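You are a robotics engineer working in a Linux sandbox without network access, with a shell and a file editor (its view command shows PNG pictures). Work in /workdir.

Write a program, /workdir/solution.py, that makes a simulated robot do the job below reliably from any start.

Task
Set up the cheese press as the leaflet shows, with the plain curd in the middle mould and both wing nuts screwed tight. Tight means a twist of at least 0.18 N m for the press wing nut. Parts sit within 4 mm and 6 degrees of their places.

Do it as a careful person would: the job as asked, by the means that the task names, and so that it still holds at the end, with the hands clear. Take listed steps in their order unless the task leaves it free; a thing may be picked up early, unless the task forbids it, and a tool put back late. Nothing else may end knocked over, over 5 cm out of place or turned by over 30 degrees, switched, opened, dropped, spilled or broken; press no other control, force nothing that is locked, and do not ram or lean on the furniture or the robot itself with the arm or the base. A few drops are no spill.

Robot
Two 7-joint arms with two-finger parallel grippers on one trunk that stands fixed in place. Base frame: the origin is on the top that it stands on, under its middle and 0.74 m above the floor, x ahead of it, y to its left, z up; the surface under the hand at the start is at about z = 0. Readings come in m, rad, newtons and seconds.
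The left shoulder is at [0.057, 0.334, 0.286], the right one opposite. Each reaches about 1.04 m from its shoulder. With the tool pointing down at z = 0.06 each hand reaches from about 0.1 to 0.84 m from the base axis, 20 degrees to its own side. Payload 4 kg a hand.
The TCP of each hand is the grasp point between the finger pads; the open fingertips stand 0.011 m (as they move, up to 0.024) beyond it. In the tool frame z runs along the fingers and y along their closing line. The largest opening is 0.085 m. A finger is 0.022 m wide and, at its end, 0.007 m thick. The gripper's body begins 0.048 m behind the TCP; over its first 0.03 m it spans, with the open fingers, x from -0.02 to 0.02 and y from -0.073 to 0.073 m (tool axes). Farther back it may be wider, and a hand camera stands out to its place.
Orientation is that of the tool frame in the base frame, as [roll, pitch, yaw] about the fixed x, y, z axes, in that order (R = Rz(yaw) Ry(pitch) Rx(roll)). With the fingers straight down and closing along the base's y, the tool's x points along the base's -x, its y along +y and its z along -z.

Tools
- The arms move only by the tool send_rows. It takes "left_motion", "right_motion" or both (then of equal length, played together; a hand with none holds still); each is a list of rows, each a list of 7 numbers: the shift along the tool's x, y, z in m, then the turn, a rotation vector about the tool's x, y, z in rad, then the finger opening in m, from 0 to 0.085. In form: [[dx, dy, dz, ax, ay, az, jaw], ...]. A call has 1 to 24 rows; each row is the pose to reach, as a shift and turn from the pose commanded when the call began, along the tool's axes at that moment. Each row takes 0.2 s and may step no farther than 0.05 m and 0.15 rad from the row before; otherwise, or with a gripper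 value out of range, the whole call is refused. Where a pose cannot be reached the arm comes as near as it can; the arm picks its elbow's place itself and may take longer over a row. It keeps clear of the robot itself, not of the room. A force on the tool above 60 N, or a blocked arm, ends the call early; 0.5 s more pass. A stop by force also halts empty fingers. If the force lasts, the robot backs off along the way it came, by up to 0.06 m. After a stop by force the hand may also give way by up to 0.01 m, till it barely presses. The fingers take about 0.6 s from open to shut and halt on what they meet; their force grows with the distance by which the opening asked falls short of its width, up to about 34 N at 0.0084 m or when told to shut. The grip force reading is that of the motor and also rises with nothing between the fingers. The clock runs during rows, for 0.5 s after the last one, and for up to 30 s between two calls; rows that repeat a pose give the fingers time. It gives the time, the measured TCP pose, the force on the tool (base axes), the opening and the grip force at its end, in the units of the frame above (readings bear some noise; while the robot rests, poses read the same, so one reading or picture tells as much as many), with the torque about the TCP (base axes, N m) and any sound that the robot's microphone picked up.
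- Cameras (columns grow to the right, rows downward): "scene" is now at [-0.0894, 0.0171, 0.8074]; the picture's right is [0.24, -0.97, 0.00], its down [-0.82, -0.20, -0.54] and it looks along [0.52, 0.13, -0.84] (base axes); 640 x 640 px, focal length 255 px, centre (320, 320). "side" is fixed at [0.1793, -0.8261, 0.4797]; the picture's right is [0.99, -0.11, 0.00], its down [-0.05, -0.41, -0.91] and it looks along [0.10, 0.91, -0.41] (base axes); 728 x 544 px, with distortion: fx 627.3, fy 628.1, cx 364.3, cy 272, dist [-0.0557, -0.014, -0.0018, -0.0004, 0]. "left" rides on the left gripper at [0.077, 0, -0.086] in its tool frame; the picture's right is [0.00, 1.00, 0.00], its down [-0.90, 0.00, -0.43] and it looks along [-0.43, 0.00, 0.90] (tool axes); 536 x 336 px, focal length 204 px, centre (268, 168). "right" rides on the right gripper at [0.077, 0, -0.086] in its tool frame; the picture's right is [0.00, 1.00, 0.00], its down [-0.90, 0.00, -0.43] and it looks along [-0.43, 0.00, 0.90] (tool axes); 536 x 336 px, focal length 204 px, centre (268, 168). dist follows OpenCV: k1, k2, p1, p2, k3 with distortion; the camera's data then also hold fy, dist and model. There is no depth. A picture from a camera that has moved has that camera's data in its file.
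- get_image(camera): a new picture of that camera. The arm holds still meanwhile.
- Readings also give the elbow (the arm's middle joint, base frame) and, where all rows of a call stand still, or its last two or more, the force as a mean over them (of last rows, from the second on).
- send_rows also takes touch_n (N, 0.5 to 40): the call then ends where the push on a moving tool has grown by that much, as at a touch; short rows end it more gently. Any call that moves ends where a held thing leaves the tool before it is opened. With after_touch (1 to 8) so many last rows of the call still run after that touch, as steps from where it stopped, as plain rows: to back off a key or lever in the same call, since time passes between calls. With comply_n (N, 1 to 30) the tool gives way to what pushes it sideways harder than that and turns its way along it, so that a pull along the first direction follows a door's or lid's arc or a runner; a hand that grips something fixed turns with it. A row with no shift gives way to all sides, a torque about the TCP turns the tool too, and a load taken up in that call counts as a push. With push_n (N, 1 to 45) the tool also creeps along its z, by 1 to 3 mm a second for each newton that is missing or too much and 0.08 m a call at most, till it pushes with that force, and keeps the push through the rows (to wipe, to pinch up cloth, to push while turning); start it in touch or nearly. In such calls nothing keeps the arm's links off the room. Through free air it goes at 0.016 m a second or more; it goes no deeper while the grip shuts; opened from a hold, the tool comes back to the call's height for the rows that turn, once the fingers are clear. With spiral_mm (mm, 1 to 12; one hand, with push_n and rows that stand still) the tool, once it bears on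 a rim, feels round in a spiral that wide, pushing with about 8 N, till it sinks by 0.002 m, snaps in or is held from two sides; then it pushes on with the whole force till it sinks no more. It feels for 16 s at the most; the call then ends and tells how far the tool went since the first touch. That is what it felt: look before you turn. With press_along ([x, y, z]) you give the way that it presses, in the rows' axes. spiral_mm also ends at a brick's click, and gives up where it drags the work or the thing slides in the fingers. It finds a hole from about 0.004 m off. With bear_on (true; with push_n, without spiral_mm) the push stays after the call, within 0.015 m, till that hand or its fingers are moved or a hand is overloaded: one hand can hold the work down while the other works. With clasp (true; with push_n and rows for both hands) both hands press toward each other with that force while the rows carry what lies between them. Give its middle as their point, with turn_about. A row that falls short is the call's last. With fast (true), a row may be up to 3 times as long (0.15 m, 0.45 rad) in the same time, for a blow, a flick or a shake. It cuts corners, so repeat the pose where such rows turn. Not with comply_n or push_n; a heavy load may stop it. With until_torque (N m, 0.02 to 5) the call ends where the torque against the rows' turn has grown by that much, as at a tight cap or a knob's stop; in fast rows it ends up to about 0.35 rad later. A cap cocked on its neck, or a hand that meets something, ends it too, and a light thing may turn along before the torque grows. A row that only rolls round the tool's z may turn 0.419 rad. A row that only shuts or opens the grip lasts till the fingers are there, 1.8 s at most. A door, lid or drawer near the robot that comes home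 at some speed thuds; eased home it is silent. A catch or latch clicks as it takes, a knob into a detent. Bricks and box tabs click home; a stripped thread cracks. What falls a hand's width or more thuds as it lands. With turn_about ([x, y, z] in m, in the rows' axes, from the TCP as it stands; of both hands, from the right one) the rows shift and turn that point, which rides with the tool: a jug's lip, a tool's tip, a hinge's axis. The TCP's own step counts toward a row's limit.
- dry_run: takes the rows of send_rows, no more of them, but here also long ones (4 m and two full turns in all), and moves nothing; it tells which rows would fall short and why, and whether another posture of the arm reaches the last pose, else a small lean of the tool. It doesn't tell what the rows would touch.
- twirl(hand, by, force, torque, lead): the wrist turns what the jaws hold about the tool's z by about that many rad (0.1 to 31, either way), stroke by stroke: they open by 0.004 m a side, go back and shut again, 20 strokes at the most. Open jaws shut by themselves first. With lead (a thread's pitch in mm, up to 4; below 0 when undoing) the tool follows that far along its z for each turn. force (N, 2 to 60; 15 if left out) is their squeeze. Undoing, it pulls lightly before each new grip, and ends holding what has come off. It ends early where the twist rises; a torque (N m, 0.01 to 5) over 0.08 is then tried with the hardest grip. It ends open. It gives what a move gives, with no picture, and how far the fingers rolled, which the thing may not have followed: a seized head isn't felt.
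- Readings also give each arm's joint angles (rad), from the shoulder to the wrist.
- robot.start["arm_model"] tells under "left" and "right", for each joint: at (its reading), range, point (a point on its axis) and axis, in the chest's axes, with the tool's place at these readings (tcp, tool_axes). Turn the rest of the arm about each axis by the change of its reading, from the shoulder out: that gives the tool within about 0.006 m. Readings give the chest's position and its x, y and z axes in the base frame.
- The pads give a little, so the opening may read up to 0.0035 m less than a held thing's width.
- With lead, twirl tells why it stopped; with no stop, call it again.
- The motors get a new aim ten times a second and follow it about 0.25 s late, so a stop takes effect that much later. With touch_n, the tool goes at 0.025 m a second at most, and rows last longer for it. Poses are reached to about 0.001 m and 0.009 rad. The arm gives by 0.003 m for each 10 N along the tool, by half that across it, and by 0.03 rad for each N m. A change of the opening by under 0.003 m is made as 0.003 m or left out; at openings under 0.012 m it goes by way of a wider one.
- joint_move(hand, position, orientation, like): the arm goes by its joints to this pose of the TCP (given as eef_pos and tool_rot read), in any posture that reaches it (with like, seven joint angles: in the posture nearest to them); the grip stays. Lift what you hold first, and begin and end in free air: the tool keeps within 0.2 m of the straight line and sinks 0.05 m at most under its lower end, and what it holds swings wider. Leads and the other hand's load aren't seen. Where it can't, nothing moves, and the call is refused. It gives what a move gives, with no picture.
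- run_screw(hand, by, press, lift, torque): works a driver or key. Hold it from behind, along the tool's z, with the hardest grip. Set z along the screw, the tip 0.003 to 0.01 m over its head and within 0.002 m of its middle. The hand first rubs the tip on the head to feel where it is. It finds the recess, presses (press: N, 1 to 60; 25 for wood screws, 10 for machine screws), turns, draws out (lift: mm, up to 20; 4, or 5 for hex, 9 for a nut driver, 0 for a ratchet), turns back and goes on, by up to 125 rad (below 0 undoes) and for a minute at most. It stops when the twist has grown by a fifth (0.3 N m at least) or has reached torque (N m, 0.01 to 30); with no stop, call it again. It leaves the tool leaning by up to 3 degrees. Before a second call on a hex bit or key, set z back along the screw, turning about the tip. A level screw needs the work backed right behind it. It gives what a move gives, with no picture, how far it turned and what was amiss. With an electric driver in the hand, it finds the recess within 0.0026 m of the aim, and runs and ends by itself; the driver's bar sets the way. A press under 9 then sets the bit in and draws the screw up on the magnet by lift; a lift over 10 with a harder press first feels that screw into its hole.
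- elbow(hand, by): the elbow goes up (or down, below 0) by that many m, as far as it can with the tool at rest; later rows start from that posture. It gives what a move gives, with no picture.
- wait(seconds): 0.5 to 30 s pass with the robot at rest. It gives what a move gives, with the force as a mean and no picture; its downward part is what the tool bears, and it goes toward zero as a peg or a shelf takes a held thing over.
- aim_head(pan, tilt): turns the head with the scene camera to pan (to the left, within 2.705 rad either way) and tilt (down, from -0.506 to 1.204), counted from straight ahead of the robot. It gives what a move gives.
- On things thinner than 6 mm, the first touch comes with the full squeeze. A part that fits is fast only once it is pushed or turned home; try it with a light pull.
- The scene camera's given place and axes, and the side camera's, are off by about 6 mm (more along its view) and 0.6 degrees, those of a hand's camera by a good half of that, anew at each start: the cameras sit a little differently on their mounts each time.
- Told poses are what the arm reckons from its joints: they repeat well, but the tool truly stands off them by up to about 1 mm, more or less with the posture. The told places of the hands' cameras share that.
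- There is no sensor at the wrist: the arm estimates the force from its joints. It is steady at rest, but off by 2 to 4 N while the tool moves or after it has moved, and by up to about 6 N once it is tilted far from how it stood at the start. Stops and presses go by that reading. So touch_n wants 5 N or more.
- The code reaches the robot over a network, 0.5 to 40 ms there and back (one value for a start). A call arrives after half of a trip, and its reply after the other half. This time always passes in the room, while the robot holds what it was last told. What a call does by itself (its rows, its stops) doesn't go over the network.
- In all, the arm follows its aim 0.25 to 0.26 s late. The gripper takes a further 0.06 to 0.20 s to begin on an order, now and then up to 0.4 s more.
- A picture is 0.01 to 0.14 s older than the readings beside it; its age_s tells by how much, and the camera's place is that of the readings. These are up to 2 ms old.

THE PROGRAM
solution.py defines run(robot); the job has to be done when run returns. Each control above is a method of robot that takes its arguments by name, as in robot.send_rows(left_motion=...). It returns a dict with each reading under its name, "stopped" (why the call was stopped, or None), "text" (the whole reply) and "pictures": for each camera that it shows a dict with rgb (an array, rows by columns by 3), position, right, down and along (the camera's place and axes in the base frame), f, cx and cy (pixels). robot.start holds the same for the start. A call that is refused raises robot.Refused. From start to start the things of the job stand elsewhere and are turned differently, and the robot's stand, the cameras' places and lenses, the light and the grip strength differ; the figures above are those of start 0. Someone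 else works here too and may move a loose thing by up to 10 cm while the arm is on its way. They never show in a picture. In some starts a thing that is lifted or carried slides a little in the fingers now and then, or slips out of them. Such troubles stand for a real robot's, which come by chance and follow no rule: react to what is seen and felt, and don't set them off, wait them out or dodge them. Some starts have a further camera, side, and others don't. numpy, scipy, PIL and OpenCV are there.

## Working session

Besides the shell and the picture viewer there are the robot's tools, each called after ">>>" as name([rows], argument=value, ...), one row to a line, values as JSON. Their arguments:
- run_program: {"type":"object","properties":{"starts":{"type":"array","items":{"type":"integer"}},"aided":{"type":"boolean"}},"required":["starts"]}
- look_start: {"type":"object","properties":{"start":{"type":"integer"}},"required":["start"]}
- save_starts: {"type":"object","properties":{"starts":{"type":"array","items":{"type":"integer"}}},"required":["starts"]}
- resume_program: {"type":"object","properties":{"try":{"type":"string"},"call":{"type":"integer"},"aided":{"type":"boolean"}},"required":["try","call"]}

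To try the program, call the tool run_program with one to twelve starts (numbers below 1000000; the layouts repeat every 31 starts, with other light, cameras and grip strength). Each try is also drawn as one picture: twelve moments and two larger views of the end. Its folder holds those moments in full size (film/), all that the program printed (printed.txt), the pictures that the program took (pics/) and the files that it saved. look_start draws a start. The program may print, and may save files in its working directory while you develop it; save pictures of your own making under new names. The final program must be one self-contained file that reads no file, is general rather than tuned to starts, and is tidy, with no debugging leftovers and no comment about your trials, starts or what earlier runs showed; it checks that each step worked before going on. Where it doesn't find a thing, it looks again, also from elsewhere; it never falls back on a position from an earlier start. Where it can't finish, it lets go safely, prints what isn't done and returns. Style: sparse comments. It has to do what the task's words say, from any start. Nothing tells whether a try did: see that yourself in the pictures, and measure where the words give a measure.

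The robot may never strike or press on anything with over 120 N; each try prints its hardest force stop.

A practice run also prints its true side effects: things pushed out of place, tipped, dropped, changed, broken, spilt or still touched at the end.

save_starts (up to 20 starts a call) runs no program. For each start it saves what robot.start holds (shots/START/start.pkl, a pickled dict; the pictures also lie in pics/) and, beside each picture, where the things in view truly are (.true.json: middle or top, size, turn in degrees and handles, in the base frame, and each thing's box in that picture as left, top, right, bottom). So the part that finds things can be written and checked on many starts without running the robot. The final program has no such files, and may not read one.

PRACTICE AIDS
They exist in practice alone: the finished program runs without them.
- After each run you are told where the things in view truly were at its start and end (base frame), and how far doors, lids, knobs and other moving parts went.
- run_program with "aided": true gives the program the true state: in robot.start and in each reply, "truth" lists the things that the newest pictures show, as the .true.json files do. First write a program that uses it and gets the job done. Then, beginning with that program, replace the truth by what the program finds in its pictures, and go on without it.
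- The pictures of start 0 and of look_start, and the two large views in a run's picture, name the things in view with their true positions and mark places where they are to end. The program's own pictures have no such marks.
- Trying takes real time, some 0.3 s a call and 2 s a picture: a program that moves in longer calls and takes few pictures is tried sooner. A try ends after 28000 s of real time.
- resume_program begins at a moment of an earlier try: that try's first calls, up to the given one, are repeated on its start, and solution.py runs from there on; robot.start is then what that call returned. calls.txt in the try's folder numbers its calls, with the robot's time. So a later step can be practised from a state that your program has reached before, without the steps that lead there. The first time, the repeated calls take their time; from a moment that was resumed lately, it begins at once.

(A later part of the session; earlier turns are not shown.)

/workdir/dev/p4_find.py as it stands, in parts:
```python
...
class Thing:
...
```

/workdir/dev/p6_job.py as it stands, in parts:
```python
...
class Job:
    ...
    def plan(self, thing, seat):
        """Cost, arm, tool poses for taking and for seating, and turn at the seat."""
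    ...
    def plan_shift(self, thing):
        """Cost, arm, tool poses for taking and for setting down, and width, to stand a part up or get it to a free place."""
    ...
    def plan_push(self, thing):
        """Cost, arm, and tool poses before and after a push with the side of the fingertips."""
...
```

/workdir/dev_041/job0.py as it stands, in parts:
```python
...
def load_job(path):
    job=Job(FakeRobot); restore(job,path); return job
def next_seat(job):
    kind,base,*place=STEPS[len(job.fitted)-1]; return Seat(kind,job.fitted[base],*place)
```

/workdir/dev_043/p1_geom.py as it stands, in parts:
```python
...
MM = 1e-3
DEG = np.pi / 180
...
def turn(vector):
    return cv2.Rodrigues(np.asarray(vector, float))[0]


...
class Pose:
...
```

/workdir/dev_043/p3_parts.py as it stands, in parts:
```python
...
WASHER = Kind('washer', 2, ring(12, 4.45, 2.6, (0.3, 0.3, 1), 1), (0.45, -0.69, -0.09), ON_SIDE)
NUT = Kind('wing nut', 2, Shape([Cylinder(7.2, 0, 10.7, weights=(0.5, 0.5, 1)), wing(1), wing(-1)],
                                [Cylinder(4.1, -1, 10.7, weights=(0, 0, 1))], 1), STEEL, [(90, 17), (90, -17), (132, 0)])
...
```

View /workdir/pics/a.png

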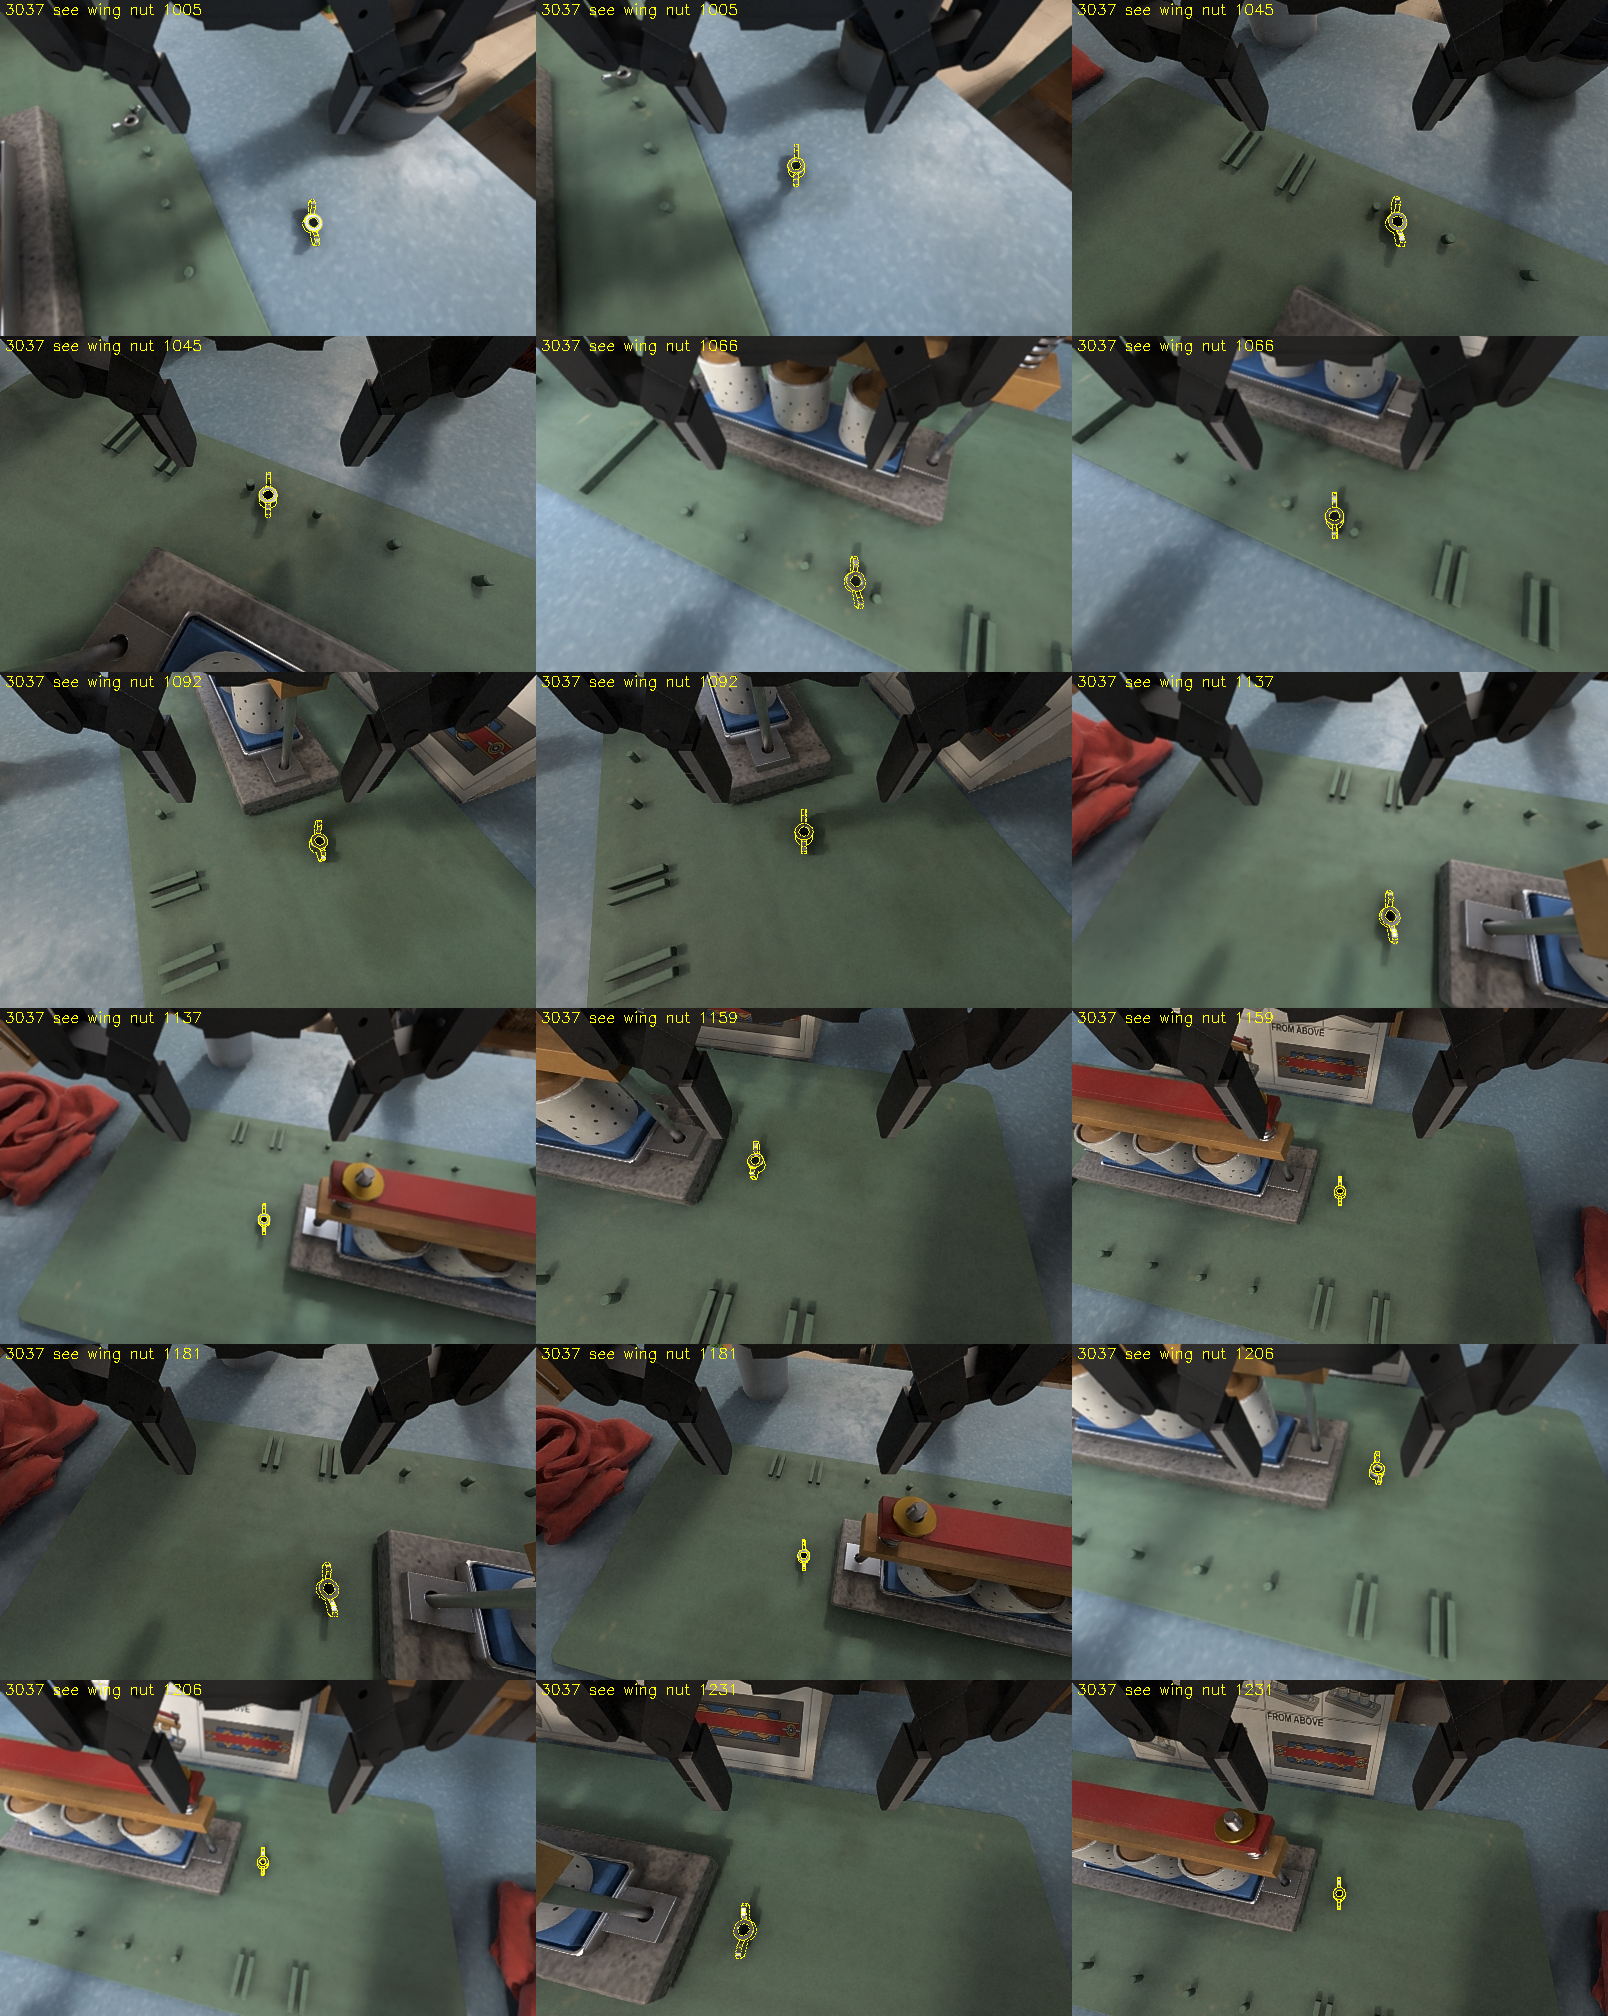

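```bash
cd /workdir; cat dev/job0.py; cat /tmp/w/t_nutgrips.py; cat py mk; sed -n 125,276p dev/p4_find.py
```

```text
from dev.lib import *
import gzip
_src=open('/workdir/dev/x_dev.py').read()
exec(_src[_src.index('def _mk'):_src.index('class _Spy')],globals())
_D=dict(calls=0); RESUME=None
class FakeRobot:
    start=pickle.load(open('/workdir/shots/0/start.pkl','rb'))
def load_job(path):
    job=Job(FakeRobot); restore(job,path); return job
def next_seat(job):
    kind,base,*place=STEPS[len(job.fitted)-1]; return Seat(kind,job.fitted[base],*place)
import glob,re,os
for f in sorted(glob.glob('/workdir/runs/0[34]*_start*/log.txt')):
    L=open(f).read().split('\n'); last=None; seen=None
    for i,l in enumerate(L):
        if ' shift cost' in l: last=l
        if ' seen wing' in l: seen=l
        if re.search(r' grip .*jaw 30.0',l) and last:
            m=re.search(r"array\(\[(.*?)\]\), '(-?\d+)'.*'(-?\d+)'",last)
            nxt=[x for x in L[i+1:i+8] if 'TROUBLE' in x or 'set down' in x][:1]
            after=[x for x in L[i+1:i+30] if ' seen ' in x][:1]
            print(f.split('/')[-2],m and (m.group(1),m.group(2),m.group(3)),re.search(r'z .*',seen).group(0),'|',l[6:48],'|',nxt and nxt[0][6:36],'|',after and after[0].split('z ')[-1])
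#!/bin/bash
cd /workdir; PYTHONPATH=$PYTHONPATH:/workdir exec python "$@"
#!/bin/bash
# mk [extra files]; env R=run/stateN.pkl resumes
cd /workdir; files=$(python -c "
import glob,os
print(' '.join(sorted(glob.glob('dev/p[0-9]*.py'),key=lambda f:float('0.'+os.path.basename(f)[1:].split('_')[0]))))")
cat $files "$@" > solution.py; [ -n "$R" ] && sed -i "s|^RESUME = None|RESUME = '$R'|" solution.py; python -m py_compile solution.py && wc -l solution.py
    """Places and yaws where the pictures' colours hint at a part of this kind."""
    small_steel = kind in SMALL_STEEL
    images = [v.glitter if small_steel else likeness(v.tint, kind.tint) for v in views]
    hints = chart(views, images, BOARD_TOP + min(kind.height * (0.5 if small_steel else 1), 0.043 if kind.round else 0.024))
    for other in others:
        corners = other.pose(other.shape.corners)
        hull = cv2.convexHull(cells_of(corners))
        cv2.polylines(cv2.fillConvexPoly(hints, hull, 0), [hull], True, 0, 5)
    hints *= room.open
    yaws = np.arange(0, 180, 4) * DEG if kind.long else [0.0]
    maps = np.stack([cv2.filter2D(hints, -1, footprint(WASHER.shape if small_steel else kind.shape, a)) for a in yaws])
    best, found = cv2.GaussianBlur(maps.max(0), (0, 0), 1), []
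    while len(found) < (8 if small_steel else kind.count + 2 + 2 * kind.round) and best.max() > 0.015:
        i, j = np.unravel_index(best.argmax(), best.shape)
        found.append((np.r_[CORNER + CELL * np.array([i, j]), 0], yaws[maps[:, i, j].argmax()]))
        cv2.circle(best, (int(j), int(i)), int(0.5 * max(kind.shape.size[0], 0.035) / CELL), 0, -1)
    return found


def standing(kind, yaw):
    if kind.long:
        return [turn((yaw + a * DEG) * Z) for a in (-3, -1.5, 0, 1.5, 3)]
    return [turn((yaw + a * DEG) * Z) for a in range(0, 1 if kind.round else 180, 15)]


def leaning(kind, yaw):
    if kind.long:
        return [turn(yaw * Z) @ turn(a * DEG * axis) for axis, size in ((X, 20), (Y, 3), (Y, 7), (Y, 11)) for a in (size, -size)]
    return [turn(18 * DEG * axis) @ R for axis in Cylinder.ring(6 if kind.round else 4) for R in standing(kind, yaw)]


def lying(kind, yaw):
    return [turn(a * DEG * Z) @ turn(tilt * DEG * X) @ turn(spin * DEG * Z) for tilt, spin in kind.falls
            for a in range(0, 1 if tilt == 180 else 180 if kind.two_way else 360, 20)]


def judge(kind, pose, views, screens=()):
    """How well edges and colours agree with a part at this pose."""
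    tints, glitter = [], []
    for view in views:
        points = pose(kind.shape.core)
        for other, where in screens:
            points = points[~other.hides(where.inv(points), where.inv(view.pose.p))]
        cells = view.cells(view.project(points[view.sees(points)]))
        tints, glitter = tints + list(view.tint[cells]), glitter + list(view.glitter[cells])
    if len(tints) < 25:
        return 0.0
    colour = likeness(np.array(tints), kind.tint).mean() + 0.1 * (kind is WASHER)
    if kind in SMALL_STEEL:
        colour = (colour + 0.3) * min(1, np.mean(glitter) / 0.38) ** 3
    return support(kind.looks(pose), pose, views, screens) * colour ** 0.5


def ends_show(kind, pose, views, screens=()):
    """Whether a long part matches better at this pose than a little farther along itself."""
    at, *beside = scores(kind.shape, pose, views, np.outer([0, 0.007, -0.007], pose.R[:, 0]), 0, screens, most=400)
    return not kind.long or at > max(beside) + 0.035


def merit(thing, views, screens, room):
    """Ranks rival readings of one place by how well they match and by how much they explain."""
    kind, shape, pose = thing.kind, thing.shape, thing.pose
    if kind not in SMALL_STEEL:
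        return thing.score * sum(v.edges(shape, v.pose.inv * pose, screens)[3].sum() for v in views) ** 0.6
    corners = pose(shape.corners)
    gap = corners[:, 2].min() - np.median(room.level(corners))
    detail = sum((v.response(0)[:, v.silhouette(shape, pose, 1) & (v.free > 0)].max(0) / 255 - 0.3).clip(0).sum() for v in views)
    return support(kind.looks(pose), pose, views, screens) * detail ** 0.6 / np.hypot(1, gap / (7 * MM))


def lookalikes(kind):
    return SMALL_STEEL if kind in SMALL_STEEL else (kind,)


def nearest(views, spot):
    return sorted((v for v in views if v.sees(spot)), key=lambda v: np.linalg.norm(v.pose.p - spot))[:4]


def locate(kinds, place, yaw, views, room, reach=9, screens=(), heights=HEIGHTS):
    """The kind and the pose, standing, leaning or lying near this place, that explain most in the pictures."""
    spot = np.r_[place[:2], max(0.02, place[2])]
    views, found = nearest(views, spot), [(0, Thing(kinds[0], Pose(spot)))]
    if not views:
        return found[0][1]
    step = np.linalg.norm(views[0].pose.p - spot) / views[0].f * 1.6 / MM
    shifts = np.vstack([lattice(reach, step) + (z - max(heights)) * Z for z in heights])

    def rival(kind, pose, bonus, twist):
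        pose = fit(kind.shape, pose, views, 3, (twist, twist, 6), (2, 1.5, 1.25), screens)
        thing = Thing(kind, pose, bonus * judge(kind, pose, views, screens))
        return merit(thing, views, screens, room) * (bonus if kind in SMALL_STEEL else 1), thing, bonus, twist
    ways = (standing, 1.1, 0.3), (leaning, 1 if kinds[0].long else 0.93, 6), (lying, 1, 6)
    for kind, (turns, *rating) in itertools.product(kinds, ways):
        shape = kind.shape
        poses = [Pose(np.r_[(place - R @ shape.middle)[:2], max(heights) - (shape.corners @ R.T)[:, 2].min()], R) for R in turns(kind, yaw)]
        best = search(kind.looks(poses[0]), poses, views, shifts, 1, screens) if poses else []
        found += [rival(kind, pose, *rating) for _, pose in best[:2 + (kind in SMALL_STEEL)]]
    _, thing, *rating = max(found, key=lambda f: f[0])
    if rating and thing.kind.long:  # it looks much the same when shifted along itself
        along = thing.pose.R[:, 0]
        poses = [thing.pose + along * 0.033 * k for k in (-4, -3, -2, -1, 0, 1, 2, 3, 4)]
        found += [rival(thing.kind, pose, *rating) for _, pose in search(thing.shape, poses, views, lattice(17, 1, [along]), 1, screens)[:2]]
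    return max(found, key=lambda f: f[0])[1]


def detect(wanted, views, others, room, strictness=1):
    """Looks for the wanted kinds (one entry a piece) clear of the other things; the large ones come first."""
    wanted, found = list(wanted), []
    for group in ([FOOT], [PAN, PLATE, WOOD_BAR, RED_BAR], [MOULD, *CURDS, FOLLOWER, WASHER], [SPRING]):
        views = [v.apart_from(others + found) for v in views] if SPRING in group else views
        hopes = [locate(lookalikes(kind), place, yaw, views, room) for kind in group if kind in wanted
                 for place, yaw in seeds(kind, views, others + found, room)]
        for thing in sorted(hopes, key=lambda t: -t.score):
            sure = thing.score > strictness * {WASHER: 0.17, SPRING: 0.25, NUT: 0.25}.get(thing.kind, 0.36)
            if sure and thing.kind in wanted and lookup(room.open, thing.middle) and not any(map(thing.overlaps, others + found)):
                wanted.remove(thing.kind)
                found.append(thing)
    return found


def retrace(lost, views, others, room):
    """Looks for a part round the place where it left the fingers, also on top of other things."""
    kind, place = lost.kind, lost.middle * (1, 1, 0)
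    column = np.vstack([lattice(60, 20) + place + z * Z for z in np.arange(0.01, 0.17, 0.02)])
    others = [t for t in others if t.distance(column) < 0.029]
    top = max([BOARD_TOP] + [t.pose(t.shape.solids[0].corners)[:, 2].max() for t in others])
    screens, heights = [(t.shape, t.pose) for t in others], np.arange(0, top + 0.012, 0.005)
    hopes = [locate([kind], place + shift, lost.pose.yaw + angle * DEG, views, room, 14, screens, heights)
             for shift in lattice(28, 28) for angle in (range(-32, 33, 8) if kind.long else [0])]
    hopes = [t for t in hopes if t.score > 0.42 and not room.buries(t.pose(t.shape.core))]
    hopes = [t for t in hopes if not any(t.overlaps(o) if o.shape is t.shape else t.enters(o, -4 * MM) for o in others)]
    return sorted(hopes, key=lambda t: t.score)[-1:]


def calibrate(views, foot):
    """A hand camera's mount, from the finger pads and the foot in its pictures."""
    pads = [Shape([pad(views[0].jaw, side)], gap=1) for side in (1, -1)]
    rough = [View(v.picture, Pose(), v.jaw, CAMERA) for v in views]
    shifts = lattice(10, 1, (X, Y, Z))
    mount = CAMERA + -shifts[sum(scores(p, Pose(), rough, shifts, 1, masked=False) for p in pads).argmax()]
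    for view in views:
        view.set_mount(mount)
    foot = locate([FOOT], foot.p, foot.yaw, views, None, 15).pose
    foot = Pose(foot.p, turn(foot.yaw * Z))

    def sights(x):
        eye = nudge(mount.inv, x, np.zeros(3))
        moved = nudge(foot, np.r_[x[6:9], 0, 0, x[9]], np.zeros(3))
        return ([(v, p, eye, (), False) for v in views for p in pads]
                + [(v, FOOT.shape, eye * v.tool.inv * moved + x[10 + 3 * k:13 + 3 * k], (), True) for k, v in enumerate(views)])
    sigma = [2 * MM] * 3 + [0.6 * DEG] * 3 + [4 * MM] * 3 + [DEG] + [0.08 * MM] * 3 * len(views)
    return nudge(mount.inv, solve(sights, sigma, (3, 2.5, 2, 1.5, 1.25)), np.zeros(3)).inv
```

```bash
cd /workdir; cp -r dev dev_045; cat > /tmp/w/t_cover.py <<'EOF'
import sys,time
from dev.job0 import *
import dev.lib
dev.lib.note=lambda *a:None
job=load_job(sys.argv[1]); job.feasible=lambda *a:True
seat=next_seat(job); kind=seat.kind
job.loose=[]
F=job.foot.pose
if kind is NUT: ors=[('up%d'%a,turn(a*DEG*Z)) for a in (0,45,90)]+[('ly%d'%a,turn(a*DEG*Z)@turn(90*DEG*X)@turn(17*DEG*Z)) for a in (0,45,90,135,180,270)]+[('kn%d'%a,turn(a*DEG*Z)@turn(132*DEG*X)) for a in (0,90,180,270)]
elif kind is WASHER: ors=[('up',np.eye(3))]
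else: ors=[('up',np.eye(3))]+[('ly%d/%d'%(t,a),turn(a*DEG*Z)@turn(t*DEG*X)) for t,_ in kind.falls for a in ((0,) if t==180 else (0,45,90) if kind.two_way else (0,45,90,180,270))]
places=[('side+ x%d g%d'%(x,g),x,0,Y,g) for x in (33,-128) for g in (1,15)]+[('side- x%d g%d'%(x,g),x,0,-Y,g) for x in (-128,) for g in (1,15)]+[('end y%d g%d'%(y,g),0,y,-X,g) for y in (0,) for g in (1,15,30)]
if kind.shape.size[1]<0.03: places+=[('ledge',-125,33,None,0),('ledge-',-125,-33,None,0)]
for name,x,y,d,g in places:
    out=[]
    for on,R in ors:
        c=kind.shape.corners@R.T
        p=np.array([x,y,0.])*MM; p[2]=-c[:,2].min()
        if d is None: p[2]+=0.024; p[:2]-=(R@kind.shape.middle)[:2]
        else:
            half=(0.1493 if abs(d[0]) else 0.0493); p=p+d*(half+g*MM-(c@d).min())
        t=Thing(kind,F*Pose(p,R),0.6); job.loose=[t]
        a=job.plan(t,seat)[0] if on.startswith('up') else np.inf
        b=job.plan_shift(t)[0] if a>28 else 0
        c=job.plan_push(t) if b>28 else None
        out.append('%s:%s'%(on,'P%.0f'%a if a<=28 else 'S%.0f' % b if b<=28 else '**S%.0f/U%.0f'%(b,c[0])))
    print('%-16s'%name,' '.join(out),flush=True)
EOF
cat dev/lib.py | head -30; (time ./py /tmp/w/t_cover.py 045_start3037/state1037.pkl) 2>&1 | tail -16 &
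(./py /tmp/w/t_cover.py 045_start3037/state961.pkl; ./py /tmp/w/t_cover.py 045_start3037/state836.pkl) > /tmp/w/o2.txt 2>&1; wait; cat /tmp/w/o2.txt
```

```text
import sys,glob,os,pickle,time; sys.path.insert(0,'/workdir')
for f in sorted(glob.glob('/workdir/dev/p[0-9]*.py'),key=lambda f:float('0.'+os.path.basename(f)[1:].split('_')[0])):
    exec(compile(open(f).read(),f,'exec'),globals())
from dev.v import up,grid,save,shots
np.set_printoptions(precision=2,suppress=True,linewidth=200)
def told(s):
    R=np.stack([s['right'],s['down'],s['along']],1); U,_,V=np.linalg.svd(R); return Pose(s['position'],U@V)
def toolof(s):
    h=s['hand']; return Pose(s['state'][h+'_eef_pos'],Rotation.from_euler('xyz',s['state'][h+'_tool_rot']).as_matrix())
def overlay(v,items,centre=None,r=50,k=3,label='',mask=False):
    im=v.rgb[...,::-1].astype(np.uint8)
    if mask: im[v.free==0]=im[v.free==0]//2+np.array([60,0,60],np.uint8)
    if centre is None: o=np.zeros(2)
    else:
        c=np.clip(np.round(v.project(np.array(centre))).astype(int),-100,600); o=c-r
        im=np.pad(im,((400,400),(400,400),(0,0)))[o[1]+400:o[1]+400+2*r,o[0]+400:o[0]+400+2*r]
    im=up(im,k)
    for sh,p in items:
        _,uv,_,_=v.edges(sh,v.pose.inv*p,(),not mask)
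        for u in (uv-o+0.5)*k-0.5: cv2.circle(im,tuple(np.round(u).astype(int)),1 if k>2 else 0,(0,0,255) if k>2 else (0,255,255),-1)
    im=np.ascontiguousarray(im[::-1,::-1])
    cv2.putText(im,label,(4,14),0,0.5,(0,255,255),1)
    return im

def survey_views(st):
    out={}
    for h in ('left','right'):
        out[h]=[View(s,toolof(s),0.085,CAMERA) for s in shots('005_start%d'%st) if s['hand']==h and s['name'][:3]=='sur']
        w=board_white(out[h])
        for v in out[h]: v.set_white(w)
side+ x33 g1     up0:**Sinf/U96 up45:S8 up90:P3 ly0:**S59/U93 ly45:**Sinf/U55 ly90:**Sinf/U58 ly135:**Sinf/U58 ly180:S13 ly270:**Sinf/U58 kn0:**Sinf/U93 kn90:**Sinf/U58 kn180:**S32/U92 kn270:**Sinf/U58
side+ x33 g15    up0:**S46/U42 up45:S3 up90:P2 ly0:S26 ly45:**S58/U11 ly90:**S141/U15 ly135:**S51/U19 ly180:S8 ly270:**S59/U14 kn0:**S29/U42 kn90:**Sinf/U14 kn180:**S28/U20 kn270:**Sinf/U14
side+ x-128 g1   up0:**S51/U48 up45:S4 up90:P3 ly0:**S58/U48 ly45:**Sinf/U52 ly90:**Sinf/U55 ly135:**Sinf/U52 ly180:S12 ly270:**Sinf/U49 kn0:**Sinf/U48 kn90:**Sinf/U53 kn180:**S31/U48 kn270:**Sinf/U49
side+ x-128 g15  up0:**S46/U44 up45:P5 up90:P2 ly0:S27 ly45:**S57/U13 ly90:**S57/U13 ly135:**S50/U16 ly180:S6 ly270:**S56/U13 kn0:**S29/U44 kn90:**Sinf/U13 kn180:S27 kn270:**Sinf/U13
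side- x-128 g1   up0:**S51/U47 up45:S3 up90:P5 ly0:S14 ly45:**Sinf/U51 ly90:**Sinf/U55 ly135:**Sinf/U51 ly180:**S59/U47 ly270:**Sinf/U49 kn0:**S33/U47 kn90:**Sinf/U51 kn180:**Sinf/U47 kn270:**Sinf/U49
side- x-128 g15  up0:**S47/U43 up45:P5 up90:P3 ly0:S7 ly45:**S49/U16 ly90:**S57/U13 ly135:**S58/U13 ly180:S28 ly270:**S56/U12 kn0:S27 kn90:**Sinf/U13 kn180:**S30/U44 kn270:**Sinf/U13
end y0 g1        up0:**S44/U56 up45:**S51/U56 up90:**S53/U56 ly0:**Sinf/U57 ly45:**Sinf/U56 ly90:**S60/U57 ly135:**Sinf/U56 ly180:**Sinf/U57 ly270:**S136/U56 kn0:**Sinf/U57 kn90:**Sinf/U57 kn180:**Sinf/U58 kn270:**Sinf/U56
end y0 g15       up0:S5 up45:**S44/U51 up90:**S51/U52 ly0:**S59/U51 ly45:**S56/U50 ly90:**S41/U52 ly135:**S56/U50 ly180:**S59/U51 ly270:**S140/U52 kn0:**Sinf/U50 kn90:**S38/U52 kn180:**Sinf/U50 kn270:**Sinf/U52
end y0 g30       up0:P9 up45:S2 up90:**S53/U49 ly0:**S59/U16 ly45:**S30/U16 ly90:**S34/U48 ly135:S26 ly180:**S59/U16 ly270:**S57/U48 kn0:**Sinf/U16 kn90:**S30/U49 kn180:**Sinf/U16 kn270:**Sinf/U47
ledge            up0:**S54/U102 up45:**S54/U696 up90:**S42/U699 ly0:**Sinf/U698 ly45:**S60/U101 ly90:**S59/U699 ly135:**Sinf/U698 ly180:**S93/U698 ly270:**S140/U699 kn0:**Sinf/U698 kn90:**Sinf/U699 kn180:**Sinf/U697 kn270:**Sinf/U700
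ledge-           up0:**S54/U102 up45:**S44/U695 up90:**S43/U699 ly0:**S90/U698 ly45:**Sinf/U698 ly90:**S60/U698 ly135:**S60/U696 ly180:**Sinf/U698 ly270:**S93/U699 kn0:**Sinf/U697 kn90:**Sinf/U699 kn180:**Sinf/U698 kn270:**Sinf/U699

real	3m42.067s
user	3m38.768s
sys	0m0.067s
side+ x33 g1     up:P11
side+ x33 g15    up:P4
side+ x-128 g1   up:P12
side+ x-128 g15  up:P4
side- x-128 g1   up:P13
side- x-128 g15  up:P4
end y0 g1        up:**S48/U56
end y0 g15       up:**S29/U51
end y0 g30       up:P12
ledge            up:**S47/U698
ledge-           up:**S46/U698
side+ x33 g1     up:**S45/U58 ly90/0:**S57/U90 ly90/45:**Sinf/U58 ly90/90:**Sinf/U92
side+ x33 g15    up:P2 ly90/0:S17 ly90/45:S21 ly90/90:**S57/U9
side+ x-128 g1   up:**S45/U46 ly90/0:**S56/U46 ly90/45:**Sinf/U55 ly90/90:**Sinf/U56
side+ x-128 g15  up:P2 ly90/0:S17 ly90/45:S22 ly90/90:**S54/U46
side- x-128 g1   up:**S45/U45 ly90/0:S9 ly90/45:**S51/U54 ly90/90:**Sinf/U56
side- x-128 g15  up:P3 ly90/0:S6 ly90/45:S5 ly90/90:**S54/U47
end y0 g1        up:**S47/U56 ly90/0:**Sinf/U56 ly90/45:**Sinf/U56 ly90/90:**S59/U56
end y0 g15       up:P5 ly90/0:**S47/U51 ly90/45:S24 ly90/90:S20
end y0 g30       up:P2 ly90/0:S8 ly90/45:S20 ly90/90:S20
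ledge            up:P9 ly90/0:S28 ly90/45:**S59/U696 ly90/90:**S55/U697
ledge-           up:P7 ly90/0:S13 ly90/45:**S56/U696 ly90/90:**S55/U697
```

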